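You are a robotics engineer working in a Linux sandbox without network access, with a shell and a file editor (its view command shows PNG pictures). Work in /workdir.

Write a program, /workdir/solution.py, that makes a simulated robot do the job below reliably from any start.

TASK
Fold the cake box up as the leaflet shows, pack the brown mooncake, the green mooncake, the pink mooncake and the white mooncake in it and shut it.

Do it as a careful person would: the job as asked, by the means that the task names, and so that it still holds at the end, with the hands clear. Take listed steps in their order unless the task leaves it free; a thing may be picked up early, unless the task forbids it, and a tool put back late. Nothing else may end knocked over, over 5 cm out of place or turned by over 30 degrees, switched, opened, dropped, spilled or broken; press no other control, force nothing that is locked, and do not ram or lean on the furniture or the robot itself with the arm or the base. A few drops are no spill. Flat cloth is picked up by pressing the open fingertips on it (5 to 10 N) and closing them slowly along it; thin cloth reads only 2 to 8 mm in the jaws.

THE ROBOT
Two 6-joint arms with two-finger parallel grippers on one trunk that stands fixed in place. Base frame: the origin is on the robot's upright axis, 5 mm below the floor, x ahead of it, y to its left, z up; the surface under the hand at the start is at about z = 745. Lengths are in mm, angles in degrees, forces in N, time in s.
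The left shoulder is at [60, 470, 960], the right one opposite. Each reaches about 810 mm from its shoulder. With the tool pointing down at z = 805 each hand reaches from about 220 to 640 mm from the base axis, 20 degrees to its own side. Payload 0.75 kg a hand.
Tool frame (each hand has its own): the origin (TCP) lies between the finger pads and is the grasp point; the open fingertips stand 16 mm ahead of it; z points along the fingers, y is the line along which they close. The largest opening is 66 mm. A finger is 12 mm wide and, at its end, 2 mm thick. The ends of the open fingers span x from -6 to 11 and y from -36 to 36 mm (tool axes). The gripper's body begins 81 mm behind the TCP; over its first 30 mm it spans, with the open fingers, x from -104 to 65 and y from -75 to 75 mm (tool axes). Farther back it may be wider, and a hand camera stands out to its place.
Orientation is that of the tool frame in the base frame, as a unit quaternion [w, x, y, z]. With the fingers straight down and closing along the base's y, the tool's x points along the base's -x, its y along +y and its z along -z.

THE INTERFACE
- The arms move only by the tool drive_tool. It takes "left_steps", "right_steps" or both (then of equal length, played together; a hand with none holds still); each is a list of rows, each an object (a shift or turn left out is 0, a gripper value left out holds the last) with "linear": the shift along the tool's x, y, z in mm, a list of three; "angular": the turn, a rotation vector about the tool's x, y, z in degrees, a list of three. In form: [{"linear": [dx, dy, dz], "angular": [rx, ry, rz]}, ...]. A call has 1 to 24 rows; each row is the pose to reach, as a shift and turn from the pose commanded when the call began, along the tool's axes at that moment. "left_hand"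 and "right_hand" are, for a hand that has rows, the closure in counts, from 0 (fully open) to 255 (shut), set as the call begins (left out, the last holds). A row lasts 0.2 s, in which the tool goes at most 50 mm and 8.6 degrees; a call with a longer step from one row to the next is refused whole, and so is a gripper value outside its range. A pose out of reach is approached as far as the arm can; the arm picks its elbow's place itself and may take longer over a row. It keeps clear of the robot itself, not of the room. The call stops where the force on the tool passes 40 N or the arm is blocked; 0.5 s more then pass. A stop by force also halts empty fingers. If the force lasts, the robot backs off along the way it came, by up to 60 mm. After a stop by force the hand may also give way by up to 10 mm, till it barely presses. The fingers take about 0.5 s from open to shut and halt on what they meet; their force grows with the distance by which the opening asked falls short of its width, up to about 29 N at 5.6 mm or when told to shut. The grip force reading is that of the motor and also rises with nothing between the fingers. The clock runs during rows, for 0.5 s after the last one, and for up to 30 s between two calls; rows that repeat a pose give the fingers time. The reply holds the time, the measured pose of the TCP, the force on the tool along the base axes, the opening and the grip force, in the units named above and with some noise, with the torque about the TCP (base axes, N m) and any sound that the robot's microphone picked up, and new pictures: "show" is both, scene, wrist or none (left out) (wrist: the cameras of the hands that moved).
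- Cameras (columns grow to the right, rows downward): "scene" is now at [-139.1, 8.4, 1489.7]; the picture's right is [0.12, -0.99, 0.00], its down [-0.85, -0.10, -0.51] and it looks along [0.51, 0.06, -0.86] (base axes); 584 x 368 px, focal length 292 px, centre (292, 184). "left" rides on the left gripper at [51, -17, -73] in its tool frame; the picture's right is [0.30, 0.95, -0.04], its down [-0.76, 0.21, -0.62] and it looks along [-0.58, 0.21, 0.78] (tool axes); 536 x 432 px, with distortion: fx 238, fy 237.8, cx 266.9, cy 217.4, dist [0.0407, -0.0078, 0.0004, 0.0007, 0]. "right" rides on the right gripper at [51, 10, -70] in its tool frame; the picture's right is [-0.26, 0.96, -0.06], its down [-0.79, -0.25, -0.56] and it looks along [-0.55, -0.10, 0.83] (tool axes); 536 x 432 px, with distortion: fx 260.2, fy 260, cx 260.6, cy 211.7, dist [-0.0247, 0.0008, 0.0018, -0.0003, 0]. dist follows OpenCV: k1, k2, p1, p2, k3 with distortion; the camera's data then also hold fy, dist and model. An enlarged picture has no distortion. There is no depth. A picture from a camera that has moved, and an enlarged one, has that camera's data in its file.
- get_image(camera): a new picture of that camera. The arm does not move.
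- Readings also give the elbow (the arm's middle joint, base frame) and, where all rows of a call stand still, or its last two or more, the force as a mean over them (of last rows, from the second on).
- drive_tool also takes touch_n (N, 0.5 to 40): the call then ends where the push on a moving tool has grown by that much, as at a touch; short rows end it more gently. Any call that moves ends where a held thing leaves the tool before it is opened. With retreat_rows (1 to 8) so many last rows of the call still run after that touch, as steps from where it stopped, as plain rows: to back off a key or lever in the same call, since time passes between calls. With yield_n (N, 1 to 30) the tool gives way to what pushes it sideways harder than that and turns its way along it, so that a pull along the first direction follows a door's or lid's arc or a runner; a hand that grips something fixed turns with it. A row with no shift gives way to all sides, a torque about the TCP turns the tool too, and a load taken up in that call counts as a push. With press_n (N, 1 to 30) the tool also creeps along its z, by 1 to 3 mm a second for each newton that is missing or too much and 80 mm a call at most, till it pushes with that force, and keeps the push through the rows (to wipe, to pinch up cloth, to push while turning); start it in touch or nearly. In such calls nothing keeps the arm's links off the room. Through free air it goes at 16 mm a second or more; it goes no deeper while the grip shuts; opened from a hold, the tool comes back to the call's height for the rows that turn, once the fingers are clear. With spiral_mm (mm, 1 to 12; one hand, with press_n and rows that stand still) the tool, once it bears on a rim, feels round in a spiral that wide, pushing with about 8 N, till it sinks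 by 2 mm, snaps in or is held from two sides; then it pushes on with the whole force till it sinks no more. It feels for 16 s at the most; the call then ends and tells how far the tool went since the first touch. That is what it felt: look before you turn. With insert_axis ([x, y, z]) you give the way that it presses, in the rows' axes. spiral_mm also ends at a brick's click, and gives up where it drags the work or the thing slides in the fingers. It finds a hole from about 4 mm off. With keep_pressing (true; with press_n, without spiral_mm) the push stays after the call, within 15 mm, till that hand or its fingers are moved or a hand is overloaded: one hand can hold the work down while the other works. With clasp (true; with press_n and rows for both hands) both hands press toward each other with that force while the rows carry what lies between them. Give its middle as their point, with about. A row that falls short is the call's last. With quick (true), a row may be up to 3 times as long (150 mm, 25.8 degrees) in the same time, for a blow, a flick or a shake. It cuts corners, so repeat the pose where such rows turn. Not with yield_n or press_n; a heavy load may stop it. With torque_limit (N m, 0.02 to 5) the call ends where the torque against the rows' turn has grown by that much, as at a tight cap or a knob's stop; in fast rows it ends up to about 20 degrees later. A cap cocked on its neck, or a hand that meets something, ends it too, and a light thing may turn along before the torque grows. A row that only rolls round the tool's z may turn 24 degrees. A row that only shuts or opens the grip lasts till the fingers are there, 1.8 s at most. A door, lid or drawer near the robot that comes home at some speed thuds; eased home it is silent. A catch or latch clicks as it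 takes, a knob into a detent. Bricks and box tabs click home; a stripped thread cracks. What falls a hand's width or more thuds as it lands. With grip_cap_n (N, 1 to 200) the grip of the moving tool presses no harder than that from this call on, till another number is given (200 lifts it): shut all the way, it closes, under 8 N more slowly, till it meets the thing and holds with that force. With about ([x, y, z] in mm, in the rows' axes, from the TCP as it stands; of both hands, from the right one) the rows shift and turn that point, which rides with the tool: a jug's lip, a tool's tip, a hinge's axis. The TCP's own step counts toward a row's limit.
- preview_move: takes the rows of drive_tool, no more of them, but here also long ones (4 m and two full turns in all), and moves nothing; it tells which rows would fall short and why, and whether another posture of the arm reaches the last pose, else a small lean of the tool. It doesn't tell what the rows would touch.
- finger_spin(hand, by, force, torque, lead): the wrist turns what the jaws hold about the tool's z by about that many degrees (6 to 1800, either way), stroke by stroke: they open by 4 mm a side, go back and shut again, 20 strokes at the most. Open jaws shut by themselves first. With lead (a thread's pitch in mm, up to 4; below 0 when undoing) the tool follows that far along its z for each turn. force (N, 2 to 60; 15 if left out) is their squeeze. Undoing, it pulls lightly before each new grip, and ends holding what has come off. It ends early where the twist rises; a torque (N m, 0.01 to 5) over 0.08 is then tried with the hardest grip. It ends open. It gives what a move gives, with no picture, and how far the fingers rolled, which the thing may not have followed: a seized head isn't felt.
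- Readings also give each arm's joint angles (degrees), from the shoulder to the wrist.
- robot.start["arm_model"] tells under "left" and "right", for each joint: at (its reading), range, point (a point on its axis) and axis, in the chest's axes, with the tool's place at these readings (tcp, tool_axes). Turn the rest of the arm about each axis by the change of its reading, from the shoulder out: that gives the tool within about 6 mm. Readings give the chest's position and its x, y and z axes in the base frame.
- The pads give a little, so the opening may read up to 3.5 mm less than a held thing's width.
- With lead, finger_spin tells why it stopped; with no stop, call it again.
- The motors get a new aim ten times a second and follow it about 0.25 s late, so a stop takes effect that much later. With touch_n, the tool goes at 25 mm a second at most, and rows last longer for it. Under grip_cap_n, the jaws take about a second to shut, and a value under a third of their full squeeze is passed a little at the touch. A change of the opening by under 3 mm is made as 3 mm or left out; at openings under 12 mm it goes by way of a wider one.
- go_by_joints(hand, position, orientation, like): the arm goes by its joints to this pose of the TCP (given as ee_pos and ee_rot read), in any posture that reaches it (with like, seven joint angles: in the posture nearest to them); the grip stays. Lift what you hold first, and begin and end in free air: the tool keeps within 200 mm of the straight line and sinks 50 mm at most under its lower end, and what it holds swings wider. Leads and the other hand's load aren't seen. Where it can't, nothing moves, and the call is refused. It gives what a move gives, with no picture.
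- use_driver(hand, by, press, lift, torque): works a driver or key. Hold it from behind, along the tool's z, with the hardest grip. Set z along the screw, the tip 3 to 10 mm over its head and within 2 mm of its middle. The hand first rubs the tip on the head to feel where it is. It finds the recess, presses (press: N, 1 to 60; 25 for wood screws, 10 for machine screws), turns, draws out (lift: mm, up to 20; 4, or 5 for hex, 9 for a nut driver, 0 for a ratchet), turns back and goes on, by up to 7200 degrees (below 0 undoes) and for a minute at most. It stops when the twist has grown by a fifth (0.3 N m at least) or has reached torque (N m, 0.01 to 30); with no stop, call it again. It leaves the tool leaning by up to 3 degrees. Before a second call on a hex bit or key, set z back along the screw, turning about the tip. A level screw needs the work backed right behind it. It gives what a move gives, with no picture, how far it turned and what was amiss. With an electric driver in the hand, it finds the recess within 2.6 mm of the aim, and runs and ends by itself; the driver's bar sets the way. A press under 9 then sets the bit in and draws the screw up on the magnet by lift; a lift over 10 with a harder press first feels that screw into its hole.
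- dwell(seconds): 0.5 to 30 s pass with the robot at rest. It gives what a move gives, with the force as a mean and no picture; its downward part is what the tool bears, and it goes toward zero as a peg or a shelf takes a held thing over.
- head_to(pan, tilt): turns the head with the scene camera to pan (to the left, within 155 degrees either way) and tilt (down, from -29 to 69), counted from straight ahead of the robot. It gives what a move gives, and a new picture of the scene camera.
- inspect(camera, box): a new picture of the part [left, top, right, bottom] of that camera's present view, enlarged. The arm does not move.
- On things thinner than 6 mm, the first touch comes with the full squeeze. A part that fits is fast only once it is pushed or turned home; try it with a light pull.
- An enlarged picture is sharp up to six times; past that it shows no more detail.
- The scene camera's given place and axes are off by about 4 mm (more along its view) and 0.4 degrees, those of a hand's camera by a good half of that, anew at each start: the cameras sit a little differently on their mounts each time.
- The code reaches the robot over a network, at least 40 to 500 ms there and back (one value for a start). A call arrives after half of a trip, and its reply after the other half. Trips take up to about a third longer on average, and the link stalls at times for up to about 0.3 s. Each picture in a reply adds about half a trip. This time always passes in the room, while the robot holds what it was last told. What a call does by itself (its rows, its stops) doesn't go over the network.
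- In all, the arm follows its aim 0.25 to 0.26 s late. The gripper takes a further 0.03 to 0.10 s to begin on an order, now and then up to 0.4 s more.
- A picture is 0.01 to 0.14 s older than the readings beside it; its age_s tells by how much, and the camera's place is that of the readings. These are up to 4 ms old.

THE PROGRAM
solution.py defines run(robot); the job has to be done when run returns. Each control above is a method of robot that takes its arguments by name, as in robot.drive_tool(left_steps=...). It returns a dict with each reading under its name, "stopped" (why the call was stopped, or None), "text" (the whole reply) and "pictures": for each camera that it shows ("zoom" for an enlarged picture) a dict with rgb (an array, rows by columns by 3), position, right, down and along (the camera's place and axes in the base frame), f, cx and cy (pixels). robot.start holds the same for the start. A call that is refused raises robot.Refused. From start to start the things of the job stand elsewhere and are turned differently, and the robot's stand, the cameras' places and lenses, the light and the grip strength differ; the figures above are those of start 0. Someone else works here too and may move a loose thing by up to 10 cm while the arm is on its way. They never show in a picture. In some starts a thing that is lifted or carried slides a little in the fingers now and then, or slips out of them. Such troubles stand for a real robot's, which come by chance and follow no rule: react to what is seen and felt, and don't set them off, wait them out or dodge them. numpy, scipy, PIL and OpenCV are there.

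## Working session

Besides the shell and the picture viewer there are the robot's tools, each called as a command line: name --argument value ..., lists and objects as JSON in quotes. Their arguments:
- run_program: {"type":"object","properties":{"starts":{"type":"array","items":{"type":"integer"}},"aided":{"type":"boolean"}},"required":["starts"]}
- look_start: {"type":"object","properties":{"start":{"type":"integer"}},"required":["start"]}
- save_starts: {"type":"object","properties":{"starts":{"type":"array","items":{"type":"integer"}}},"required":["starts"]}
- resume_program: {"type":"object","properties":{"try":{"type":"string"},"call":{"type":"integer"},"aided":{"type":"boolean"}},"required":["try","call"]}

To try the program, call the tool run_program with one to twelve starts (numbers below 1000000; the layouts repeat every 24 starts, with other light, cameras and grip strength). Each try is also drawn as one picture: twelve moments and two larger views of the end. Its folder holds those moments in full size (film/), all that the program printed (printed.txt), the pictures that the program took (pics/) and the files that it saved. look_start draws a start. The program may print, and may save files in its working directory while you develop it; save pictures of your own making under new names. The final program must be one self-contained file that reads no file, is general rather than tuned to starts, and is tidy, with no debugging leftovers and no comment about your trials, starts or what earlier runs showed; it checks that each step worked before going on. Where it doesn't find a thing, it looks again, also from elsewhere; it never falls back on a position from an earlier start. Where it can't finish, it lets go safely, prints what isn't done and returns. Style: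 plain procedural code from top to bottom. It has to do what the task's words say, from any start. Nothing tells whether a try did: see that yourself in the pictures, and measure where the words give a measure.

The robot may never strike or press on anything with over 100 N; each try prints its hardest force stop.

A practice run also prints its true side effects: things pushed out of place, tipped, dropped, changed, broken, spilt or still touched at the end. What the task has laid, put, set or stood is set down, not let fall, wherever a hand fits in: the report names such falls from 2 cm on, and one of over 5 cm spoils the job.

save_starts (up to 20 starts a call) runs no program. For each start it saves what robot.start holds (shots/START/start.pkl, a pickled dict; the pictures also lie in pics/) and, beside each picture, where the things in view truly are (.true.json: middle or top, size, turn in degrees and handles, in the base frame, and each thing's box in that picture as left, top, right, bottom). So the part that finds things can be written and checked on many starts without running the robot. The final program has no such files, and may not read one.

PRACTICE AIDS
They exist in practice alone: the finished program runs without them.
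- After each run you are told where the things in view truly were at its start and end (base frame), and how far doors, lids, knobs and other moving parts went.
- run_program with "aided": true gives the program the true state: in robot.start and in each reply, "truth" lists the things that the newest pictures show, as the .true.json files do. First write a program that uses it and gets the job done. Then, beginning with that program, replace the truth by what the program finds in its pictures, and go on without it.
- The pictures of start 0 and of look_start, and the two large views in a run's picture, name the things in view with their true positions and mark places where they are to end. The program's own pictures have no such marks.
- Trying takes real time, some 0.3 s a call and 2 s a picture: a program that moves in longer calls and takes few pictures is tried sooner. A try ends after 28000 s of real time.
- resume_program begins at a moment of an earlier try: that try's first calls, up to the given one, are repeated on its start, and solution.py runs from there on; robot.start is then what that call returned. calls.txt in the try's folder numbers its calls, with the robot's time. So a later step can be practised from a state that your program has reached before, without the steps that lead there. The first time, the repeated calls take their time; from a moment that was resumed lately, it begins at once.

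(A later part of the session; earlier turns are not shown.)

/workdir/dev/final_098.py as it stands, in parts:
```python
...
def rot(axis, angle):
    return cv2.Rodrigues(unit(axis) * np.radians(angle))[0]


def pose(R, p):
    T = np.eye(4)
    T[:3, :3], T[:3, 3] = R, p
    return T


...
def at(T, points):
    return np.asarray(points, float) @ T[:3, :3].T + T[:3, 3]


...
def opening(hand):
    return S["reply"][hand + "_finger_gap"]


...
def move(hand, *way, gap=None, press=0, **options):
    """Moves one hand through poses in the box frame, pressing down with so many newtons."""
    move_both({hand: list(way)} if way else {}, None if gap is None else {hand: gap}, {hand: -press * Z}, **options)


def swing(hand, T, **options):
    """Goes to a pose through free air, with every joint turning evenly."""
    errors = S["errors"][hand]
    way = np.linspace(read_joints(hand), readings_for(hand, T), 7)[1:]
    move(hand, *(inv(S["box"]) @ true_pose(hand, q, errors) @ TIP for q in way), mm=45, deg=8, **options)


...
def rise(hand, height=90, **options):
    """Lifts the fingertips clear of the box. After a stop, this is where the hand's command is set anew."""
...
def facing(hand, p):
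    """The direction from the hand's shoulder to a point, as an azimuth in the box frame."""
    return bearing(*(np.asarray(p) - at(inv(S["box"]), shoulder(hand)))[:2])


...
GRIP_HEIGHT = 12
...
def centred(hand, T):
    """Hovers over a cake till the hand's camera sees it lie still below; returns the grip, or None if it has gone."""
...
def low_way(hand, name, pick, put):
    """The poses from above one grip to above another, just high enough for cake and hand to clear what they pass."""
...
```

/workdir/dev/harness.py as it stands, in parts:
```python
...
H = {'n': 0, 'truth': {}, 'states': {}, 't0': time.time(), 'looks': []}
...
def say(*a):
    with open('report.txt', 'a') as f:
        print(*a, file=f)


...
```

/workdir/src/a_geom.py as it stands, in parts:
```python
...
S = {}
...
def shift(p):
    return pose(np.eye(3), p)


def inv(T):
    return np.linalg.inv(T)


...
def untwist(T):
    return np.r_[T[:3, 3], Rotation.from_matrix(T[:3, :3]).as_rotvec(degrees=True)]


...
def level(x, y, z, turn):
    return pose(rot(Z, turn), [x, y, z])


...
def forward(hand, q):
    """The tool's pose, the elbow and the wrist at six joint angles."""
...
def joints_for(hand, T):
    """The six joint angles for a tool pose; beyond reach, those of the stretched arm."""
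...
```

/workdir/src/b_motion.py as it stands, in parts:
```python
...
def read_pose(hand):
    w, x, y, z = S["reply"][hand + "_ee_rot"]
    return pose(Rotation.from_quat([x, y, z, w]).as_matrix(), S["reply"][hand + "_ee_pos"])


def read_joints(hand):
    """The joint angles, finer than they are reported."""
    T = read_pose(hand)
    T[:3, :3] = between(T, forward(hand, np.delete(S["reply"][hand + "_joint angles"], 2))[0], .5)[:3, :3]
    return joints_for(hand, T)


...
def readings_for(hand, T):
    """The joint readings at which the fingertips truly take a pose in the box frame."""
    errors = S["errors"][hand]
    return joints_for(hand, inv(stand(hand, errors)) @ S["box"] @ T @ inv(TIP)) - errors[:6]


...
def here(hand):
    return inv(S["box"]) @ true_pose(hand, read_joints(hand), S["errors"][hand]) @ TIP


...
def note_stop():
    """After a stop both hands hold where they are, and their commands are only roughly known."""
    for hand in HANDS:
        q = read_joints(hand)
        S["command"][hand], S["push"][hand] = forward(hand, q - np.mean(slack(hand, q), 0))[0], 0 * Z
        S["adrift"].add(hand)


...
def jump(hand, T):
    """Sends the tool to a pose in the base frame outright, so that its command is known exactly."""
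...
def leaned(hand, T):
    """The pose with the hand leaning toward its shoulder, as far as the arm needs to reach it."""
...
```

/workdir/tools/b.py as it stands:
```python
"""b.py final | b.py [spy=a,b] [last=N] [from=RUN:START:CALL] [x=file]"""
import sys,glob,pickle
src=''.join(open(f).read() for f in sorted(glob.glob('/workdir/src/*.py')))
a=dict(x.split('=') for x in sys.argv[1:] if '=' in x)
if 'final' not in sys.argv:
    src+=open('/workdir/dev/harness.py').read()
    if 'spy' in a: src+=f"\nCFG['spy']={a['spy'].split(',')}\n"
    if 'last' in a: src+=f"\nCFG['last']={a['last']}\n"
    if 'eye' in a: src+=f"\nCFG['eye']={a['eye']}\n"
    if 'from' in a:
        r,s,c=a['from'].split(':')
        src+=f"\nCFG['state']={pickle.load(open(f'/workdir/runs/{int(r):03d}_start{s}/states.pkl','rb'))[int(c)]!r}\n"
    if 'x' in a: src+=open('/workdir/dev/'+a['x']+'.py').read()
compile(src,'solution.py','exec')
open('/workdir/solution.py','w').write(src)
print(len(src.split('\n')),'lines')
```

View /tmp/a.png

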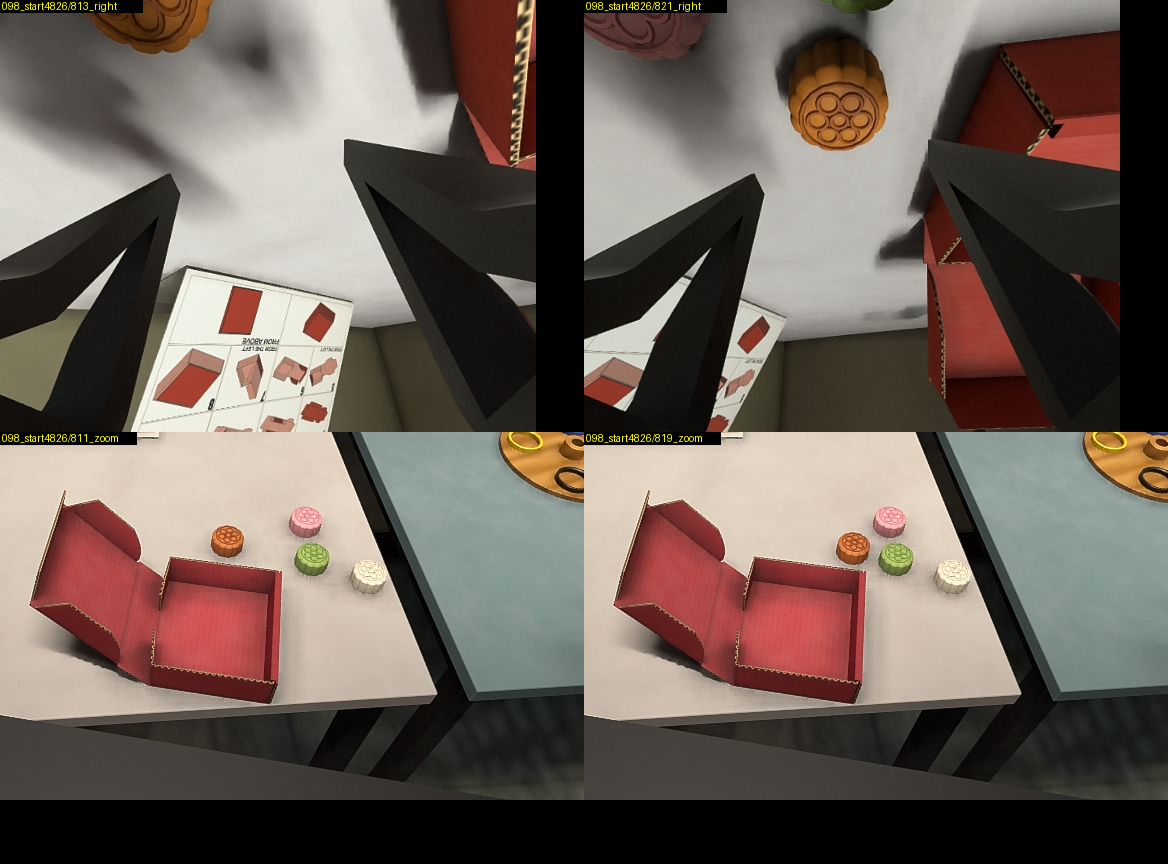

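```bash
cd /workdir && cat > solution.py <<'E'
def run(robot):
    print('\n'.join(l for l in robot.start['text'].split('\n') if not l.startswith(('left', 'chest', 'head'))))
    print(robot.start.get('stopped'))
    robot.get_image(camera='right')
    robot.get_image(camera='scene')
E
```

```text
(no output)
```

resume_program --try "098_start4826" --call 763

```text
start 4826: the program ran to its end; ended at 1620 s after 2 calls; force stops 0; side effects: mooncake brown is still touched; picture: runs/099_start4826/film.png
truly, at the start (base frame, mm): cake box middle [381.0, 364.0, 745.0], turned -17.0 degrees; brown mooncake middle [579.0, 56.0, 758.0], turned -123.0 degrees; cake box inside top [381.0, 366.0, 747.0], turned -17.0 degrees; green mooncake middle [510.0, 165.0, 758.0], turned -58.0 degrees; pink mooncake middle [605.0, -133.0, 758.0], turned 92.0 degrees; white mooncake middle [420.0, 26.0, 758.0], turned 105.0 degrees; cake box left side middle [274.0, 397.0, 745.0], turned to -0.0 degrees (shut 90.0, open 0.0); cake box front wall middle [351.0, 267.0, 745.0], turned to -0.0 degrees (shut 90.0, open 0.0); cake box wall top middle [343.0, 239.0, 745.0], turned to -0.0 degrees (shut 90.0, open 0.0); cake box left front ear middle [244.0, 299.0, 745.0], turned to -0.0 degrees (shut 90.0, open 0.0); cake box back wall middle [410.0, 462.0, 745.0], turned to -0.0 degrees (shut 90.0, open 0.0); cake box inner wall middle [335.0, 212.0, 745.0], turned to -0.0 degrees (shut 90.0, open 0.0); cake box right side middle [488.0, 332.0, 745.0], turned to -0.0 degrees (shut 90.0, open 0.0); cake box left back ear middle [303.0, 494.0, 745.0], turned to 0.0 degrees (shut 90.0, open 0.0); cake box right front ear middle [459.0, 234.0, 745.0], turned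 to -0.0 degrees (shut 90.0, open 0.0); cake box right back ear middle [518.0, 430.0, 745.0], turned to 0.0 degrees (shut 90.0, open 0.0)
truly, at the end (base frame, mm): cake box middle [380.0, -17.0, 745.0], turned 0.0 degrees; brown mooncake middle [539.0, -82.0, 758.0], turned -125.0 degrees; cake box inside top [380.0, -16.0, 747.0], turned 0.0 degrees; green mooncake middle [532.0, -143.0, 758.0], turned -117.0 degrees; pink mooncake middle [605.0, -133.0, 758.0], turned 92.0 degrees; white mooncake middle [514.0, -222.0, 758.0], turned 79.0 degrees; cake box right side middle [467.0, -17.0, 771.0], turned to 89.0 degrees (shut 90.0, open 0.0); cake box right front ear middle [438.0, -91.0, 772.0], turned to 89.6 degrees (shut 90.0, open 0.0); cake box inner wall middle [380.0, -87.0, 772.0], turned to 94.8 degrees (shut 90.0, open 0.0); cake box front wall middle [380.0, -94.0, 771.0], turned to 89.5 degrees (shut 90.0, open 0.0); cake box wall top middle [380.0, -91.0, 797.0], turned to 84.4 degrees (shut 90.0, open 0.0); cake box right back ear middle [438.0, 58.0, 771.0], turned to 85.2 degrees (shut 90.0, open 0.0); cake box left front ear middle [322.0, -91.0, 772.0], turned to 89.6 degrees (shut 90.0, open 0.0); cake box back wall middle [379.0, 79.0, 762.0], turned to 40.5 degrees (shut 90.0, open 0.0); cake box right lid wing middle [461.0, 138.0, 845.0], turned to 88.5 degrees (shut 90.0, open 0.0); cake box left side middle [293.0, -18.0, 771.0], turned to 89.0 degrees (shut 90.0, open 0.0)
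truly, parts that move: cake box left side turns from 90 (shut) to 0 (open) degrees: -0 at the start, -0 to 150.1 on the way, 89 at the end; cake box front wall turns from 90 (shut) to 0 (open) degrees: -0 at the start, -1.8 to 91.9 on the way, 89.5 at the end; cake box wall top turns from 90 (shut) to 0 (open) degrees: -0 at the start, -0.1 to 86.8 on the way, 84.4 at the end; cake box left front ear turns from 90 (shut) to 0 (open) degrees: -0 at the start, -41.4 to 148.2 on the way, 89.6 at the end; cake box back wall turns from 90 (shut) to 0 (open) degrees: -0 at the start, -1.6 to 90.5 on the way, 40.5 at the end; cake box inner wall turns from 90 (shut) to 0 (open) degrees: -0 at the start, -0 to 124.3 on the way, 94.8 at the end; cake box right side turns from 90 (shut) to 0 (open) degrees: -0 at the start, -0 to 142.9 on the way, 89 at the end; cake box left back ear turns from 90 (shut) to 0 (open) degrees: 0 at the start, -41.3 to 148.6 on the way, 85.2 at the end
t: 1619.5
right_ee_pos: [542.2, -82.9, 771.2]
right_ee_rot: [-0.133, 0.71, -0.675, -0.147]
right_force: [-14.2, -9.3, 3.3]
right_mean force: [-8.75, -6.01, 2.72]
right_wrist_torque: [0.13, -0.13, 0.02]
right_finger_gap: 44.4
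right_grip_force: 3.8
right_joint angles: [32.4, 62.0, 0.0, 46.1, 22.7, 62.6, -69.4]
right_elbow: [307.2, -313.0, 1048.0]
right joints allow a turn about the tool's z of: [240.0, -100.0]
None
```

resume_program --try "098_start4826" --call 764

```text
start 4826: the program ran to its end; ended at 1622 s after 2 calls; force stops 0; side effects: mooncake brown is still touched; picture: runs/100_start4826/film.png
truly, at the start (base frame, mm): cake box middle [381.0, 364.0, 745.0], turned -17.0 degrees; brown mooncake middle [579.0, 56.0, 758.0], turned -123.0 degrees; cake box inside top [381.0, 366.0, 747.0], turned -17.0 degrees; green mooncake middle [510.0, 165.0, 758.0], turned -58.0 degrees; pink mooncake middle [605.0, -133.0, 758.0], turned 92.0 degrees; white mooncake middle [420.0, 26.0, 758.0], turned 105.0 degrees; cake box left side middle [274.0, 397.0, 745.0], turned to -0.0 degrees (shut 90.0, open 0.0); cake box front wall middle [351.0, 267.0, 745.0], turned to -0.0 degrees (shut 90.0, open 0.0); cake box wall top middle [343.0, 239.0, 745.0], turned to -0.0 degrees (shut 90.0, open 0.0); cake box left front ear middle [244.0, 299.0, 745.0], turned to -0.0 degrees (shut 90.0, open 0.0); cake box back wall middle [410.0, 462.0, 745.0], turned to -0.0 degrees (shut 90.0, open 0.0); cake box inner wall middle [335.0, 212.0, 745.0], turned to -0.0 degrees (shut 90.0, open 0.0); cake box right side middle [488.0, 332.0, 745.0], turned to -0.0 degrees (shut 90.0, open 0.0); cake box left back ear middle [303.0, 494.0, 745.0], turned to 0.0 degrees (shut 90.0, open 0.0); cake box right front ear middle [459.0, 234.0, 745.0], turned to -0.0 degrees (shut 90.0, open 0.0); cake box right back ear middle [518.0, 430.0, 745.0], turned to 0.0 degrees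 (shut 90.0, open 0.0)
truly, at the end (base frame, mm): cake box middle [380.0, -17.0, 745.0], turned 0.0 degrees; brown mooncake middle [543.0, -82.0, 830.0], turned -125.0 degrees; cake box inside top [380.0, -16.0, 747.0], turned 0.0 degrees; green mooncake middle [532.0, -143.0, 758.0], turned -117.0 degrees; pink mooncake middle [605.0, -133.0, 758.0], turned 92.0 degrees; white mooncake middle [514.0, -222.0, 758.0], turned 79.0 degrees; cake box right side middle [467.0, -17.0, 771.0], turned to 89.0 degrees (shut 90.0, open 0.0); cake box right front ear middle [438.0, -91.0, 772.0], turned to 89.6 degrees (shut 90.0, open 0.0); cake box wall top middle [380.0, -91.0, 797.0], turned to 84.4 degrees (shut 90.0, open 0.0); cake box inner wall middle [380.0, -87.0, 772.0], turned to 94.8 degrees (shut 90.0, open 0.0); cake box front wall middle [380.0, -94.0, 771.0], turned to 89.5 degrees (shut 90.0, open 0.0); cake box right back ear middle [438.0, 58.0, 771.0], turned to 85.2 degrees (shut 90.0, open 0.0); cake box right lid wing middle [461.0, 138.0, 845.0], turned to 88.5 degrees (shut 90.0, open 0.0); cake box back wall middle [379.0, 79.0, 762.0], turned to 40.5 degrees (shut 90.0, open 0.0); cake box left side middle [293.0, -18.0, 771.0], turned to 89.0 degrees (shut 90.0, open 0.0); cake box left back ear middle [321.0, 58.0, 771.0], turned to 85.2 degrees (shut 90.0, open 0.0)
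truly, parts that move: cake box left side turns from 90 (shut) to 0 (open) degrees: -0 at the start, -0 to 89 on the way, 89 at the end; cake box front wall turns from 90 (shut) to 0 (open) degrees: -0 at the start, -0 to 89.5 on the way, 89.5 at the end; cake box wall top turns from 90 (shut) to 0 (open) degrees: -0 at the start, -0 to 84.4 on the way, 84.4 at the end; cake box left front ear turns from 90 (shut) to 0 (open) degrees: -0 at the start, -0 to -0 on the way, -0 at the end; cake box back wall turns from 90 (shut) to 0 (open) degrees: -0 at the start, -0 to 40.5 on the way, 40.5 at the end; cake box inner wall turns from 90 (shut) to 0 (open) degrees: -0 at the start, -0 to 94.8 on the way, 94.8 at the end; cake box right side turns from 90 (shut) to 0 (open) degrees: -0 at the start, -0 to 89 on the way, 89 at the end; cake box left back ear turns from 90 (shut) to 0 (open) degrees: 0 at the start, 0 to 85.2 on the way, 85.2 at the end
t: 1621.3
right_ee_pos: [545.6, -82.2, 843.5]
right_ee_rot: [-0.136, 0.713, -0.672, -0.148]
right_force: [1.3, 1.9, -6.5]
right_wrist_torque: [0.1, -0.06, 0.06]
right_finger_gap: 44.4
right_grip_force: 4.0
right_joint angles: [32.2, 57.0, 0.0, 41.8, 21.4, 71.0, -66.3]
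right_elbow: [300.1, -318.1, 1073.1]
right joints allow a turn about the tool's z of: [240.0, -100.0]
None
```

resume_program --try "098_start4826" --call 765

```text
start 4826: the program ran to its end; ended at 1623 s after 2 calls; force stops 0; side effects: mooncake brown is still touched; picture: runs/101_start4826/film.png
truly, at the start (base frame, mm): cake box middle [381.0, 364.0, 745.0], turned -17.0 degrees; brown mooncake middle [579.0, 56.0, 758.0], turned -123.0 degrees; cake box inside top [381.0, 366.0, 747.0], turned -17.0 degrees; green mooncake middle [510.0, 165.0, 758.0], turned -58.0 degrees; pink mooncake middle [605.0, -133.0, 758.0], turned 92.0 degrees; white mooncake middle [420.0, 26.0, 758.0], turned 105.0 degrees; cake box left side middle [274.0, 397.0, 745.0], turned to -0.0 degrees (shut 90.0, open 0.0); cake box front wall middle [351.0, 267.0, 745.0], turned to -0.0 degrees (shut 90.0, open 0.0); cake box wall top middle [343.0, 239.0, 745.0], turned to -0.0 degrees (shut 90.0, open 0.0); cake box left front ear middle [244.0, 299.0, 745.0], turned to -0.0 degrees (shut 90.0, open 0.0); cake box back wall middle [410.0, 462.0, 745.0], turned to -0.0 degrees (shut 90.0, open 0.0); cake box inner wall middle [335.0, 212.0, 745.0], turned to -0.0 degrees (shut 90.0, open 0.0); cake box right side middle [488.0, 332.0, 745.0], turned to -0.0 degrees (shut 90.0, open 0.0); cake box left back ear middle [303.0, 494.0, 745.0], turned to 0.0 degrees (shut 90.0, open 0.0); cake box right front ear middle [459.0, 234.0, 745.0], turned to -0.0 degrees (shut 90.0, open 0.0); cake box right back ear middle [518.0, 430.0, 745.0], turned to 0.0 degrees (shut 90.0, open 0.0)
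truly, at the end (base frame, mm): cake box middle [380.0, -17.0, 745.0], turned 0.0 degrees; brown mooncake middle [548.0, -86.0, 847.0], turned -126.0 degrees; cake box inside top [380.0, -16.0, 747.0], turned 0.0 degrees; green mooncake middle [532.0, -143.0, 758.0], turned -117.0 degrees; pink mooncake middle [605.0, -133.0, 758.0], turned 92.0 degrees; white mooncake middle [514.0, -222.0, 758.0], turned 79.0 degrees; cake box right side middle [467.0, -17.0, 771.0], turned to 89.0 degrees (shut 90.0, open 0.0); cake box right front ear middle [438.0, -91.0, 772.0], turned to 89.6 degrees (shut 90.0, open 0.0); cake box wall top middle [380.0, -91.0, 797.0], turned to 84.4 degrees (shut 90.0, open 0.0); cake box inner wall middle [380.0, -87.0, 772.0], turned to 94.8 degrees (shut 90.0, open 0.0); cake box front wall middle [380.0, -94.0, 771.0], turned to 89.5 degrees (shut 90.0, open 0.0); cake box right back ear middle [438.0, 58.0, 771.0], turned to 85.2 degrees (shut 90.0, open 0.0); cake box right lid wing middle [461.0, 138.0, 845.0], turned to 88.5 degrees (shut 90.0, open 0.0); cake box back wall middle [379.0, 79.0, 762.0], turned to 40.5 degrees (shut 90.0, open 0.0); cake box left side middle [293.0, -18.0, 771.0], turned to 89.0 degrees (shut 90.0, open 0.0); cake box left back ear middle [321.0, 58.0, 771.0], turned to 85.2 degrees (shut 90.0, open 0.0)
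truly, parts that move: cake box left side turns from 90 (shut) to 0 (open) degrees: -0 at the start, -0 to 89 on the way, 89 at the end; cake box front wall turns from 90 (shut) to 0 (open) degrees: -0 at the start, -0 to 89.5 on the way, 89.5 at the end; cake box wall top turns from 90 (shut) to 0 (open) degrees: -0 at the start, -0 to 84.4 on the way, 84.4 at the end; cake box left front ear turns from 90 (shut) to 0 (open) degrees: -0 at the start, -0 to -0 on the way, -0 at the end; cake box back wall turns from 90 (shut) to 0 (open) degrees: -0 at the start, -0 to 40.5 on the way, 40.5 at the end; cake box inner wall turns from 90 (shut) to 0 (open) degrees: -0 at the start, -0 to 94.8 on the way, 94.8 at the end; cake box right side turns from 90 (shut) to 0 (open) degrees: -0 at the start, -0 to 89 on the way, 89 at the end; cake box left back ear turns from 90 (shut) to 0 (open) degrees: 0 at the start, 0 to 85.2 on the way, 85.2 at the end
t: 1622.3
right_ee_pos: [549.9, -85.6, 861.2]
right_ee_rot: [-0.147, 0.71, -0.674, -0.143]
right_force: [17.2, 11.8, -3.7]
right_wrist_torque: [0.03, -0.07, 0.03]
right_finger_gap: 44.4
right_grip_force: 4.0
right_joint angles: [31.8, 55.2, 0.0, 42.1, 21.2, 71.3, -66.1]
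right_elbow: [298.1, -322.1, 1082.1]
right joints allow a turn about the tool's z of: [240.0, -100.0]
None
```

```bash
cd /workdir && cat > solution.py <<'E'
def run(robot):
    print(robot.start['text'])
    print([k for k in robot.start if not k.startswith(('left', 'right'))], robot.start.get('stopped'))
E
cat runs/101_start4826/calls.txt | tail -5; grep -h "out of reach" runs/*/report.txt | cut -c1-260 | tail -8
```

```text
763 1619.5 s drive_tool
764 1621.3 s drive_tool
765 1622.3 s drive_tool
766 1622.6 s get_image
767 1623.0 s get_image
314 !! carry:1067  right hand out of reach, approached as far as the arm can: row 6 (row 6: the arm would meet the robot's body; short by 3.0 mm and 0.0 degrees)
314 !! attempt failed carry a pose was out of reach
316 !! let_go:425  right hand out of reach, approached as far as the arm can: row 1 (row 1: the arm would meet the robot's body; short by 3.0 mm and 1.0 degrees)
328 !! carry:1067  right hand out of reach, approached as far as the arm can: row 6 (row 6: the arm would meet the robot's body; short by 3.0 mm and 0.0 degrees)
328 !! attempt failed carry a pose was out of reach
342 !! carry:1067  right hand out of reach, approached as far as the arm can: row 6 (row 6: the arm would meet the robot's body; short by 4.0 mm and 0.0 degrees)
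342 !! attempt failed carry a pose was out of reach
344 !! let_go:425  right hand out of reach, approached as far as the arm can: row 1 (row 1: the arm would meet the robot's body; short by 4.0 mm and 1.0 degrees)
```

resume_program --try "098_start4826" --call 766

```text
start 4826: the program ran to its end; ended at 1624 s after 0 calls; force stops 0; side effects: mooncake brown was dropped, not set down; brown mooncake was let fall 8 cm into its place; picture: runs/102_start4826/film.png
truly, at the start (base frame, mm): cake box middle [381.0, 364.0, 745.0], turned -17.0 degrees; brown mooncake middle [579.0, 56.0, 758.0], turned -123.0 degrees; cake box inside top [381.0, 366.0, 747.0], turned -17.0 degrees; green mooncake middle [510.0, 165.0, 758.0], turned -58.0 degrees; pink mooncake middle [605.0, -133.0, 758.0], turned 92.0 degrees; white mooncake middle [420.0, 26.0, 758.0], turned 105.0 degrees; cake box left side middle [274.0, 397.0, 745.0], turned to -0.0 degrees (shut 90.0, open 0.0); cake box front wall middle [351.0, 267.0, 745.0], turned to -0.0 degrees (shut 90.0, open 0.0); cake box wall top middle [343.0, 239.0, 745.0], turned to -0.0 degrees (shut 90.0, open 0.0); cake box left front ear middle [244.0, 299.0, 745.0], turned to -0.0 degrees (shut 90.0, open 0.0); cake box back wall middle [410.0, 462.0, 745.0], turned to -0.0 degrees (shut 90.0, open 0.0); cake box inner wall middle [335.0, 212.0, 745.0], turned to -0.0 degrees (shut 90.0, open 0.0); cake box right side middle [488.0, 332.0, 745.0], turned to -0.0 degrees (shut 90.0, open 0.0); cake box left back ear middle [303.0, 494.0, 745.0], turned to 0.0 degrees (shut 90.0, open 0.0); cake box right front ear middle [459.0, 234.0, 745.0], turned to -0.0 degrees (shut 90.0, open 0.0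); cake box right back ear middle [518.0, 430.0, 745.0], turned to 0.0 degrees (shut 90.0, open 0.0)
truly, at the end (base frame, mm): cake box middle [380.0, -17.0, 745.0], turned 0.0 degrees; brown mooncake middle [541.0, -87.0, 758.0], turned -124.0 degrees; cake box inside top [380.0, -16.0, 747.0], turned 0.0 degrees; green mooncake middle [532.0, -143.0, 758.0], turned -117.0 degrees; pink mooncake middle [605.0, -133.0, 758.0], turned 92.0 degrees; white mooncake middle [514.0, -222.0, 758.0], turned 79.0 degrees; cake box right front ear middle [438.0, -91.0, 772.0], turned to 89.6 degrees (shut 90.0, open 0.0); cake box right side middle [467.0, -17.0, 771.0], turned to 89.0 degrees (shut 90.0, open 0.0); cake box wall top middle [380.0, -91.0, 797.0], turned to 84.4 degrees (shut 90.0, open 0.0); cake box inner wall middle [380.0, -87.0, 772.0], turned to 94.8 degrees (shut 90.0, open 0.0); cake box front wall middle [380.0, -94.0, 771.0], turned to 89.5 degrees (shut 90.0, open 0.0); cake box right back ear middle [438.0, 58.0, 771.0], turned to 85.2 degrees (shut 90.0, open 0.0); cake box right lid wing middle [461.0, 138.0, 845.0], turned to 88.5 degrees (shut 90.0, open 0.0); cake box back wall middle [379.0, 79.0, 762.0], turned to 40.5 degrees (shut 90.0, open 0.0); cake box left side middle [293.0, -18.0, 771.0], turned to 89.0 degrees (shut 90.0, open 0.0); cake box left back ear middle [321.0, 58.0, 771.0], turned to 85.2 degrees (shut 90.0, open 0.0)
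truly, parts that move: cake box left side turns from 90 (shut) to 0 (open) degrees: -0 at the start, -0 to 89 on the way, 89 at the end; cake box front wall turns from 90 (shut) to 0 (open) degrees: -0 at the start, -0 to 89.5 on the way, 89.5 at the end; cake box wall top turns from 90 (shut) to 0 (open) degrees: -0 at the start, -0 to 84.4 on the way, 84.4 at the end; cake box left front ear turns from 90 (shut) to 0 (open) degrees: -0 at the start, -0 to -0 on the way, -0 at the end; cake box back wall turns from 90 (shut) to 0 (open) degrees: -0 at the start, -0 to 40.5 on the way, 40.5 at the end; cake box inner wall turns from 90 (shut) to 0 (open) degrees: -0 at the start, -0 to 94.8 on the way, 94.8 at the end; cake box right side turns from 90 (shut) to 0 (open) degrees: -0 at the start, -0 to 89 on the way, 89 at the end; cake box left back ear turns from 90 (shut) to 0 (open) degrees: 0 at the start, 0 to 85.2 on the way, 85.2 at the end
t: 1624.1
left_ee_pos: [298.9, 558.8, 978.4]
left_ee_rot: [-0.004, 0.004, 1.0, -0.001]
left_force: [1.8, -1.0, 3.5]
left_wrist_torque: [0.0, 0.15, -0.09]
left_finger_gap: 0.0
left_grip_force: 17.7
left_joint angles: [-20.3, -17.0, 0.0, 123.6, -0.1, 73.9, -20.8]
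left_elbow: [30.9, 459.1, 1263.9]
right_ee_pos: [551.5, -98.3, 900.5]
right_ee_rot: [-0.151, 0.711, -0.672, -0.144]
right_force: [0.4, 1.3, -5.4]
right_wrist_torque: [0.1, -0.07, 0.07]
right_finger_gap: 49.2
right_grip_force: 0.1
right_joint angles: [30.6, 51.5, 0.0, 41.9, 21.3, 75.1, -66.1]
right_elbow: [294.1, -332.1, 1100.1]
right joints allow a turn about the tool's z of: [240.0, -110.0]
chest position: [-0.0, -0.1, 959.9]
chest axes: [[1.0, 0.0, 0.0], [0.0, 1.0, 0.0], [0.0, 0.0, 1.0]]
head pan, tilt: [10.0, 52.0]
heard: thud
['stopped', 'text', 't', 'chest position', 'chest axes', 'head pan, tilt', 'heard', 'pictures', 'arm_model'] None
```

```bash
cd /workdir && cat src/a_geom.py src/b_motion.py > solution.py && cat >> solution.py <<'E'

def run(robot):
    S.update(robot=robot, reply=robot.start)
    np.set_printoptions(suppress=True, precision=1, linewidth=200)
    T = read_pose('right')
    print(read_joints('right'))
    def rows(hs):
        st = [untwist(inv(T) @ shift(h * Z) @ T).tolist() for h in hs]
        return [{"linear": v[:3], "angular": v[3:]} for v in st]
    hs = list(range(15, 300, 15))
    for h in hs[::3]:
        print(h, joints_for('right', shift(h * Z) @ T))
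    r = robot.preview_move(right_steps=rows(hs))
    print(r['text'][:1500])
    r = robot.drive_tool(right_steps=rows(hs[:6]))
    print(r['stopped'], '\n'.join(l for l in r['text'].split('\n') if not l.startswith(('left', 'chest', 'head'))))
E
```

```text
(no output)
```

resume_program --try "098_start4826" --call 763

```text
start 4826: the program ran to its end; ended at 1622 s after 2 calls; force stops 0; side effects: mooncake brown is still touched; picture: runs/103_start4826/film.png
truly, at the start (base frame, mm): cake box middle [381.0, 364.0, 745.0], turned -17.0 degrees; brown mooncake middle [579.0, 56.0, 758.0], turned -123.0 degrees; cake box inside top [381.0, 366.0, 747.0], turned -17.0 degrees; green mooncake middle [510.0, 165.0, 758.0], turned -58.0 degrees; pink mooncake middle [605.0, -133.0, 758.0], turned 92.0 degrees; white mooncake middle [420.0, 26.0, 758.0], turned 105.0 degrees; cake box left side middle [274.0, 397.0, 745.0], turned to -0.0 degrees (shut 90.0, open 0.0); cake box front wall middle [351.0, 267.0, 745.0], turned to -0.0 degrees (shut 90.0, open 0.0); cake box wall top middle [343.0, 239.0, 745.0], turned to -0.0 degrees (shut 90.0, open 0.0); cake box left front ear middle [244.0, 299.0, 745.0], turned to -0.0 degrees (shut 90.0, open 0.0); cake box back wall middle [410.0, 462.0, 745.0], turned to -0.0 degrees (shut 90.0, open 0.0); cake box inner wall middle [335.0, 212.0, 745.0], turned to -0.0 degrees (shut 90.0, open 0.0); cake box right side middle [488.0, 332.0, 745.0], turned to -0.0 degrees (shut 90.0, open 0.0); cake box left back ear middle [303.0, 494.0, 745.0], turned to 0.0 degrees (shut 90.0, open 0.0); cake box right front ear middle [459.0, 234.0, 745.0], turned to -0.0 degrees (shut 90.0, open 0.0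); cake box right back ear middle [518.0, 430.0, 745.0], turned to 0.0 degrees (shut 90.0, open 0.0)
truly, at the end (base frame, mm): cake box middle [380.0, -17.0, 745.0], turned 0.0 degrees; brown mooncake middle [536.0, -86.0, 827.0], turned -126.0 degrees; cake box inside top [380.0, -16.0, 747.0], turned 0.0 degrees; green mooncake middle [532.0, -143.0, 758.0], turned -117.0 degrees; pink mooncake middle [605.0, -133.0, 758.0], turned 92.0 degrees; white mooncake middle [514.0, -222.0, 758.0], turned 79.0 degrees; cake box right front ear middle [438.0, -91.0, 772.0], turned to 89.6 degrees (shut 90.0, open 0.0); cake box right side middle [467.0, -17.0, 771.0], turned to 89.0 degrees (shut 90.0, open 0.0); cake box wall top middle [380.0, -91.0, 797.0], turned to 84.4 degrees (shut 90.0, open 0.0); cake box inner wall middle [380.0, -87.0, 772.0], turned to 94.8 degrees (shut 90.0, open 0.0); cake box front wall middle [380.0, -94.0, 771.0], turned to 89.5 degrees (shut 90.0, open 0.0); cake box right back ear middle [438.0, 58.0, 771.0], turned to 85.2 degrees (shut 90.0, open 0.0); cake box right lid wing middle [461.0, 138.0, 845.0], turned to 88.5 degrees (shut 90.0, open 0.0); cake box back wall middle [379.0, 79.0, 762.0], turned to 40.5 degrees (shut 90.0, open 0.0); cake box left side middle [293.0, -18.0, 771.0], turned to 89.0 degrees (shut 90.0, open 0.0); cake box left back ear middle [321.0, 58.0, 771.0], turned to 85.2 degrees (shut 90.0, open 0.0)
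truly, parts that move: cake box left side turns from 90 (shut) to 0 (open) degrees: -0 at the start, -0 to 89 on the way, 89 at the end; cake box front wall turns from 90 (shut) to 0 (open) degrees: -0 at the start, -0 to 89.5 on the way, 89.5 at the end; cake box wall top turns from 90 (shut) to 0 (open) degrees: -0 at the start, -0 to 84.4 on the way, 84.4 at the end; cake box left front ear turns from 90 (shut) to 0 (open) degrees: -0 at the start, -0 to -0 on the way, -0 at the end; cake box back wall turns from 90 (shut) to 0 (open) degrees: -0 at the start, -0 to 40.5 on the way, 40.5 at the end; cake box inner wall turns from 90 (shut) to 0 (open) degrees: -0 at the start, -0 to 94.8 on the way, 94.8 at the end; cake box right side turns from 90 (shut) to 0 (open) degrees: -0 at the start, -0 to 89 on the way, 89 at the end; cake box left back ear turns from 90 (shut) to 0 (open) degrees: 0 at the start, 0 to 85.2 on the way, 85.2 at the end
[ 32.4  62.   46.1  22.7  62.6 -69.4]
15 [ 32.4  60.5  46.1  22.4  64.  -68.8]
60 [ 32.4  56.9  44.4  21.6  68.9 -66.6]
105 [ 32.4  54.6  40.2  20.8  75.  -64.1]
150 [ 32.4  54.4  32.   20.2  82.9 -61.1]
195 [ 32.4  60.5  11.4  20.2  96.5 -56.1]
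240 [ 32.4  56.5  11.4  20.4 100.1 -54.8]
285 [ 32.4  52.8  11.4  20.7 103.6 -53.4]
right hand would fall short: row 13, 14, 15, 16, 17, 18, 19 (row 13: the arm is stretched; short by 5.0 mm and 0.0 degrees; no clear posture reaches the last pose from here; it does with the tool turned by [2.0, -27.0, -12.0] degrees about the base axes)
None t: 1621.8
right_ee_pos: [538.5, -85.3, 840.5]
right_ee_rot: [-0.117, 0.709, -0.679, -0.15]
right_force: [2.4, 0.1, -6.0]
right_wrist_torque: [0.12, -0.06, 0.07]
right_finger_gap: 44.4
right_grip_force: 3.3
right_joint angles: [32.4, 56.9, 0.0, 42.4, 20.9, 72.6, -65.0]
right_elbow: [300.0, -317.8, 1074.1]
right joints allow a turn about the tool's z of: [240.0, -110.0]
```

```bash
cd /workdir && cat src/a_geom.py src/b_motion.py > solution.py && cat >> solution.py <<'E'

def run(robot):
    S.update(robot=robot, reply=robot.start, command={}, aim={}, push={}, adrift=set(), box=level(380, -17, 746, 0),
             errors={"left": np.zeros(18), "right": np.zeros(18)})
    np.set_printoptions(suppress=True, precision=1, linewidth=200)
    h = 'right'
    T = read_pose(h)
    print(T[:3, 3], read_joints(h))
    for name, U in (('up', shift(10 * Z) @ T), ('leaned', forward(h, readings_for(h, leaned(h, shift(10 * Z) @ here(h))))[0])):
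        try:
            jump(h, U)
            print(name, 'ok', joints_for(h, U), read_joints(h), read_pose(h)[:3, 3])
        except robot.Refused as e:
            print(name, 'refused', joints_for(h, U), e)
    q = read_joints(h)
    for e in (40, 35, 30, 25, 20, 15):
        p = q + [0, (q[2] - e) * .4, e - q[2], 0, 0, 0]
        try:
            jump(h, forward(h, p)[0])
            print(e, 'ok', read_joints(h))
        except robot.Refused as x:
            print(e, 'refused', x)
        except RuntimeError as x:
            print(e, 'stopped', x)
E
```

```text
(no output)
```

resume_program --try "098_start4826" --call 768

```text
start 4826: the program ran to its end; ended at 1635 s after 8 calls; force stops 0; side effects: mooncake brown was dropped, not set down; brown mooncake was let fall 8 cm into its place; picture: runs/104_start4826/film.png
truly, at the start (base frame, mm): cake box middle [381.0, 364.0, 745.0], turned -17.0 degrees; brown mooncake middle [579.0, 56.0, 758.0], turned -123.0 degrees; cake box inside top [381.0, 366.0, 747.0], turned -17.0 degrees; green mooncake middle [510.0, 165.0, 758.0], turned -58.0 degrees; pink mooncake middle [605.0, -133.0, 758.0], turned 92.0 degrees; white mooncake middle [420.0, 26.0, 758.0], turned 105.0 degrees; cake box left side middle [274.0, 397.0, 745.0], turned to -0.0 degrees (shut 90.0, open 0.0); cake box front wall middle [351.0, 267.0, 745.0], turned to -0.0 degrees (shut 90.0, open 0.0); cake box wall top middle [343.0, 239.0, 745.0], turned to -0.0 degrees (shut 90.0, open 0.0); cake box left front ear middle [244.0, 299.0, 745.0], turned to -0.0 degrees (shut 90.0, open 0.0); cake box back wall middle [410.0, 462.0, 745.0], turned to -0.0 degrees (shut 90.0, open 0.0); cake box inner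 wall middle [335.0, 212.0, 745.0], turned to -0.0 degrees (shut 90.0, open 0.0); cake box right side middle [488.0, 332.0, 745.0], turned to -0.0 degrees (shut 90.0, open 0.0); cake box left back ear middle [303.0, 494.0, 745.0], turned to 0.0 degrees (shut 90.0, open 0.0); cake box right front ear middle [459.0, 234.0, 745.0], turned to -0.0 degrees (shut 90.0, open 0.0); cake box right back ear middle [518.0, 430.0, 745.0], turned to 0.0 degrees (shut 90.0, open 0.0)
truly, at the end (base frame, mm): cake box middle [380.0, -17.0, 745.0], turned 0.0 degrees; brown mooncake middle [541.0, -87.0, 758.0], turned -124.0 degrees; cake box inside top [380.0, -16.0, 747.0], turned 0.0 degrees; green mooncake middle [532.0, -143.0, 758.0], turned -117.0 degrees; pink mooncake middle [605.0, -133.0, 758.0], turned 92.0 degrees; white mooncake middle [514.0, -222.0, 758.0], turned 79.0 degrees; cake box right side middle [467.0, -17.0, 771.0], turned to 89.0 degrees (shut 90.0, open 0.0); cake box right lid wing middle [461.0, 138.0, 845.0], turned to 88.5 degrees (shut 90.0, open 0.0); cake box wall top middle [380.0, -91.0, 797.0], turned to 84.4 degrees (shut 90.0, open 0.0); cake box right back ear middle [438.0, 58.0, 771.0], turned to 85.2 degrees (shut 90.0, open 0.0); cake box inner wall middle [380.0, -87.0, 772.0], turned to 94.8 degrees (shut 90.0, open 0.0); cake box lid middle [379.0, 149.0, 829.0], turned to 4.2 degrees (shut 90.0, open 0.0); cake box lid flap middle [379.0, 195.0, 900.0], turned to 59.1 degrees (shut 90.0, open 0.0); cake box back wall middle [379.0, 79.0, 762.0], turned to 40.5 degrees (shut 90.0, open 0.0); cake box left side middle [293.0, -18.0, 771.0], turned to 89.0 degrees (shut 90.0, open 0.0); cake box left lid wing middle [296.0, 137.0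, 845.0], turned to 88.6 degrees (shut 90.0, open 0.0)
truly, parts that move: cake box left side turns from 90 (shut) to 0 (open) degrees: -0 at the start, -0 to 89 on the way, 89 at the end; cake box front wall turns from 90 (shut) to 0 (open) degrees: -0 at the start, -0 to 89.5 on the way, 89.5 at the end; cake box wall top turns from 90 (shut) to 0 (open) degrees: -0 at the start, -0 to 84.4 on the way, 84.4 at the end; cake box left front ear turns from 90 (shut) to 0 (open) degrees: -0 at the start, -0 to -0 on the way, -0 at the end; cake box back wall turns from 90 (shut) to 0 (open) degrees: -0 at the start, -0 to 40.5 on the way, 40.5 at the end; cake box inner wall turns from 90 (shut) to 0 (open) degrees: -0 at the start, -0 to 94.8 on the way, 94.8 at the end; cake box right side turns from 90 (shut) to 0 (open) degrees: -0 at the start, -0 to 89 on the way, 89 at the end; cake box left back ear turns from 90 (shut) to 0 (open) degrees: 0 at the start, 0 to 85.2 on the way, 85.2 at the end
[549.6 -99.9 978.6] [ 30.4  56.5  17.1  21.1  94.1 -59.8]
up refused [ 30.4  58.4  11.4  21.3  97.6 -58.4] it found no way there; nothing moved
leaned ok [ 30.   40.7  46.9  23.3  72.8 -68.7] [ 29.8  42.8  47.   23.1  72.7 -68.5] [ 549.7 -103.2  965.3]
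40 ok [ 29.8  46.1  41.1  23.   72.8 -68.7]
35 ok [ 29.8  48.3  35.8  22.9  73.  -68.7]
30 ok [ 29.8  50.7  30.3  22.9  73.4 -68.5]
25 ok [ 30.1  51.9  26.5  22.6  72.6 -68.5]
20 ok [ 30.1  53.6  22.2  22.8  72.2 -68.7]
15 ok [ 30.1  56.   16.5  22.8  72.7 -68.3]
```

```bash
cd /workdir && cat > /tmp/e.py <<'E'
import sys;sys.path.insert(0,'tools');from ed import *
fn('rise','''def rise(hand, height=90, **options):
    """Lifts the fingertips clear of the box. After a stop, this is where the hand's command is set anew."""
    T = here(hand)
    if T[2, 3] < height - 5:
        move(hand, leaned(hand, shift((height - T[2, 3]) * Z) @ T, 30), **options)
    if hand in S["adrift"]:
        with suppress(S["robot"].Refused):
            jump(hand, forward(hand, readings_for(hand, leaned(hand, shift(10 * Z) @ here(hand), 30)))[0])
''')
fn('leaned','''def leaned(hand, T, elbow=46):
    """The pose with the hand leaning toward its shoulder, as far as it takes to keep the elbow bent by this angle."""
    axis = rot(Z, facing(hand, T[:3, 3])) @ -Y
    for angle in np.arange(0, 60, .5):
        U = pose(rot(axis, angle) @ T[:3, :3], T[:3, 3])
        if readings_for(hand, U)[2] > elbow:
            break
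    return U
''')
fn('carry','''def convey(hand, pick, way, put):
    """Takes a held cake along a way; after a stop that it hasn't slipped out in, back down to where it lay."""
    try:
        move(hand, way[0], mm=15, loaded=True)
        if opening(hand) > 38:
            move(hand, *way[1:], loaded=True)
            move(hand, shift(8 * Z) @ put, shift(4 * Z) @ put, put, mm=15, loaded=True)
    except RuntimeError as stop:
        if "left the tool" not in str(stop) and here(hand)[2, 3] > GRIP_HEIGHT + 12:
            nearest = np.argmin([np.hypot(*(T - here(hand))[:2, 3]) for T in way])
            move(hand, *way[nearest::-1], pick, mm=15, loaded=True)
        raise


def carry(hand, name, pick, put):
    """Takes a cake gently and sets it down elsewhere; it counts as loose till it has been set down."""
    S["loose"].add(name)
    rise(hand)
    swing(hand, shift(90 * Z) @ pick, gap=66)
    pick = pick if name in S["tipped"] else centred(hand, pick)
    if pick is None:
        return
    move(hand, shift(35 * Z) @ pick, pick, mm=10, rest=2)
    move(hand, gap=0, grip_cap_n=4, rest=3)
    if 38 < opening(hand) < 58:
        convey(hand, pick, low_way(hand, name, pick, put), put)
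        if opening(hand) > 38:
            S["loose"].discard(name)
            S["cakes"][name] = at(S["box"], put[:3, 3] + 11 * Z)
    move(hand, gap=max(opening(hand), 45) + 9, rest=1)
    move(hand, here(hand) @ shift(-40 * Z), mm=15)
''')
E
python3 /tmp/e.py; python3 tools/b.py final; diff dev/final_098.py solution.py; grep -n "leaned(" solution.py; sed -n '/^def push_lid/,/^# ---.*the job/p' solution.py; grep "== step" runs/091_start4819/report.txt; head -3 runs/096_start4819/report.txt; grep " S " runs/096_start4819/report.txt
```

```text
1791 lines
382c382
<         move(hand, shift((height - T[2, 3]) * Z) @ T, **options)
---
>         move(hand, leaned(hand, shift((height - T[2, 3]) * Z) @ T, 30), **options)
384c384,385
<         jump(hand, shift(10 * Z) @ read_pose(hand))
---
>         with suppress(S["robot"].Refused):
>             jump(hand, forward(hand, readings_for(hand, leaned(hand, shift(10 * Z) @ here(hand), 30)))[0])
449,450c450,451
< def leaned(hand, T):
<     """The pose with the hand leaning toward its shoulder, as far as the arm needs to reach it."""
---
> def leaned(hand, T, elbow=46):
>     """The pose with the hand leaning toward its shoulder, as far as it takes to keep the elbow bent by this angle."""
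454c455
<         if readings_for(hand, U)[2] > 46:
---
>         if readings_for(hand, U)[2] > elbow:
458d458
< 
1059a1060,1073
> def convey(hand, pick, way, put):
>     """Takes a held cake along a way; after a stop that it hasn't slipped out in, back down to where it lay."""
>     try:
>         move(hand, way[0], mm=15, loaded=True)
>         if opening(hand) > 38:
>             move(hand, *way[1:], loaded=True)
>             move(hand, shift(8 * Z) @ put, shift(4 * Z) @ put, put, mm=15, loaded=True)
>     except RuntimeError as stop:
>         if "left the tool" not in str(stop) and here(hand)[2, 3] > GRIP_HEIGHT + 12:
>             nearest = np.argmin([np.hypot(*(T - here(hand))[:2, 3]) for T in way])
>             move(hand, *way[nearest::-1], pick, mm=15, loaded=True)
>         raise
> 
> 
1071,1075c1085
<         way = low_way(hand, name, pick, put)
<         move(hand, way[0], mm=15, loaded=True)
<         if opening(hand) > 38:
<             move(hand, *way[1:], loaded=True)
<             move(hand, shift(8 * Z) @ put, shift(4 * Z) @ put, put, mm=15, loaded=True)
---
>         convey(hand, pick, low_way(hand, name, pick, put), put)
382:        move(hand, leaned(hand, shift((height - T[2, 3]) * Z) @ T, 30), **options)
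385:            jump(hand, forward(hand, readings_for(hand, leaned(hand, shift(10 * Z) @ here(hand), 30)))[0])
450:def leaned(hand, T, elbow=46):
1464:        return leaned(hand, pose(rot(Z, np.clip(angle - 70, -78, 80) * sx * sy) @ R, p))
def push_lid():
    """Pushes the lid from behind, ever nearer to its crease, till the back wall is upright.

    A lid that is well bent already would run its wings into the ears that way, so it is pushed right at the crease.
    """
    wall, bend = S["angles"]["back wall"], S["angles"]["lid"]
    under = np.clip(1.2 * (wall + bend), 14, 28)
    steps = [(wall, bend, 185, under + 8), (wall, bend, 125, under), (38, 15, 110, 10), (48, 20, 75, 5),
             (58, 22, 45, 4), (72, 20, 25, 3), (89, 12, 20, 3)]
    way = [behind_lid(max(back, wall), max(lid, bend), along, off) for back, lid, along, off in steps]
    if bend > 20:
        first = wall + .35 * (90 - wall - bend)
        way[2:-1] = ([behind_lid(first, 88 - first, along, 5) for along in (105, 50, 20)]
                     + [behind_lid(back, 90 - back, -2, 4) for back in np.linspace(first, 89, 6)])
    swing("left", pose(way[0][:3, :3], [-20, 330, 190]), gap=0)
    move("left", *way[:2], mm=15)
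    move_both({"left": way[2:], "right": [inv(S["box"]) @ S["aim"]["right"]]}, None,
              {"left": -3 * Y, "right": 3 * Y - 8 * Z}, mm=8)


def bend_back_wall():
    brace()
    if S["angles"]["back wall"] + S["angles"]["lid"] < 9:
        lift_lid()
        look({"back wall": (0, 32), "lid": (-8, 24)})
    if S["angles"]["back wall"] + S["angles"]["lid"] > 7:
        push_lid()
        wait(2)
        move("left", behind_lid(68, 8, 50, 4), behind_lid(42, 0, 100, 10), behind_lid(42, 0, 175, 30), mm=8)
    unbrace()


def raise_back_wall():
    """Bends the back wall upright, and once more if the lid's crease gave instead; it springs back about half way."""
    for tries in range(5):
        if S["angles"]["back wall"] + S["angles"]["lid"] > 32 and (S["angles"]["back wall"] > 29 or tries > 2):
            return
        keep_at("middle")
        attempt(HANDS, bend_back_wall)
        park(*HANDS)
        look({"back wall": (0, 92), "lid": (-8, 48)})
    raise RuntimeError("the back wall doesn't stay up")


def tuck_lid():
    """Brings the lid over, bends its flap in between the right hand's fingers and presses it home."""
    brace()
    push_lid()
    move("left", behind_lid(89, 30, 38, 0), behind_lid(89, 45, 55, 0), behind_lid(89, 60, 70, 1), mm=6, press=2)
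    unbrace()
    look({"back wall": (86, 92), "lid": (44, 68), "lid flap": (44, 84)})
    if S["angles"]["lid"] < 50:
        raise RuntimeError("the lid doesn't come down")
    R = astride("right", [20, -70, 50], Y)

    def place(back, lid, flap, roll=None):
        """One fingertip on the lid and the other on its flap, and the opening for that."""
        a, b = at(on_lid("lid", back, lid), [20, 122, -2]), at(on_lid("lid flap", back, lid, flap), [20, 23, -1.5])
        gap, M = np.linalg.norm(a - b), rot(X, bearing(*(a - b)[1:]) if roll is None else roll)
        return pose(M @ R, a - M @ Y * gap / 2), gap
    back, lid, flap = (S["angles"][name] for name in ("back wall", "lid", "lid flap"))
    T, gap = place(back, lid, flap)
    swing("right", shift([0, -60, 30]) @ T, gap=gap)
    move("right", shift(30 * Z) @ T, place(back, lid + 2, flap + 5)[0], mm=8)
    stop = pose(tool(-75, 45), [20, 83, 40])
    way = [here("left")[:3, 3] + (0, 25, 10), (10, 100, 80), (20, 95, 40)]
    move("left", *(pose(stop[:3, :3], p) for p in way), mm=20)
    move("left", stop, mm=4)
    for back, lid, flap in ((89, 63, 75), (88, 64, 90), (88, 66, 106), (88, 70, 108), (88, 74, 108), (88, 78, 106)):
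        T, gap = place(back, lid, flap)
        force = (flap - 55) / 40 * Y
        move_both({"left": [stop], "right": [T]}, {"right": gap}, {"left": -force, "right": force - Z / 2}, mm=4, deg=4)
    move("right", *(place(back, lid, flap, roll)[0] for roll in (30, 15, 0)), press=.5, deg=5)
    T = place(90, 90, flap, -5)[0]
    move("right", T, mm=5, press=1)
    move("right", T, press=10, rest=15)
    rise("right")
    move("left", shift([-20, 47, 60]) @ stop)


def shut_lid():
    """Tucks the lid in till it lies flat with the hands away; if it springs open, box and cakes are set right."""
    for _ in range(5):
        if S["angles"]["back wall"] + S["angles"]["lid"] > 177:
            return
        attempt(HANDS, tuck_lid)
        park(*HANDS)
        wait(3)
        look({"back wall": (20, 92), "lid": (-32, 100), "lid flap": (40, 96)})
        if S["angles"]["back wall"] + S["angles"]["lid"] < 100:
            pack_cakes()
    raise RuntimeError("the lid doesn't stay shut")


# ---------------------------------------------------------------- the job
130 == step 1 t369 real 486
264 == step 2 t668 real 982
365 == step 3 t933 real 1444
464 == step 4 t1157 real 1816
669 == step 5 t1613 real 2479
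698 == step 6 t1693 real 2606
267 L survey:947 t672 at 407,174,-4 m0.01 LS84 RS84 LF-4 RF-3 LB-3 RB-3 | box -0,-2,-1 y-0 t0
269 S brown 246,-75(2,1) green 492,-342(5,0) pink 493,-260(5,1) white 542,-401(6,0)
271 . centred:1034 | r -144.8,-257.0,60.0 e 0.8,0.9,1.0 g66/0 F -0,-0,0
269 S brown 246,-75(2,1) green 492,-342(5,0) pink 493,-260(5,1) white 542,-401(6,0)
284 S brown 291,-251(3,0) green 492,-342(5,0) pink 493,-260(5,1) white 542,-401(6,0)
```

```bash
cd /workdir && cp solution.py dev/final_105.py && cat > dev/inj2.py <<'E'

_move, _move_box = move, move_box
INJ = {'n': 0}
def move(hand, *way, **k):
    if k.get('loaded') and len(way) > 3:
        INJ['n'] += 1
        if INJ['n'] % 3 == 1:
            _move(hand, *way[:max(1, len(way) * (2 + INJ['n'] % 2) // 3)], **k)
            note_stop()
            say(H['n'], '!! INJECT stop')
            raise RuntimeError('blocked')
    _move(hand, *way, **k)

def move_box(station, within=(10, 4)):
    if within == (25, 10) and S['stations']['middle'][0, 3] < 410:
        station = 'far'
        say(H['n'], '!! INJECT far')
    _move_box(station, within)
E
python3 tools/b.py x=inj2
```

```text
1996 lines
```

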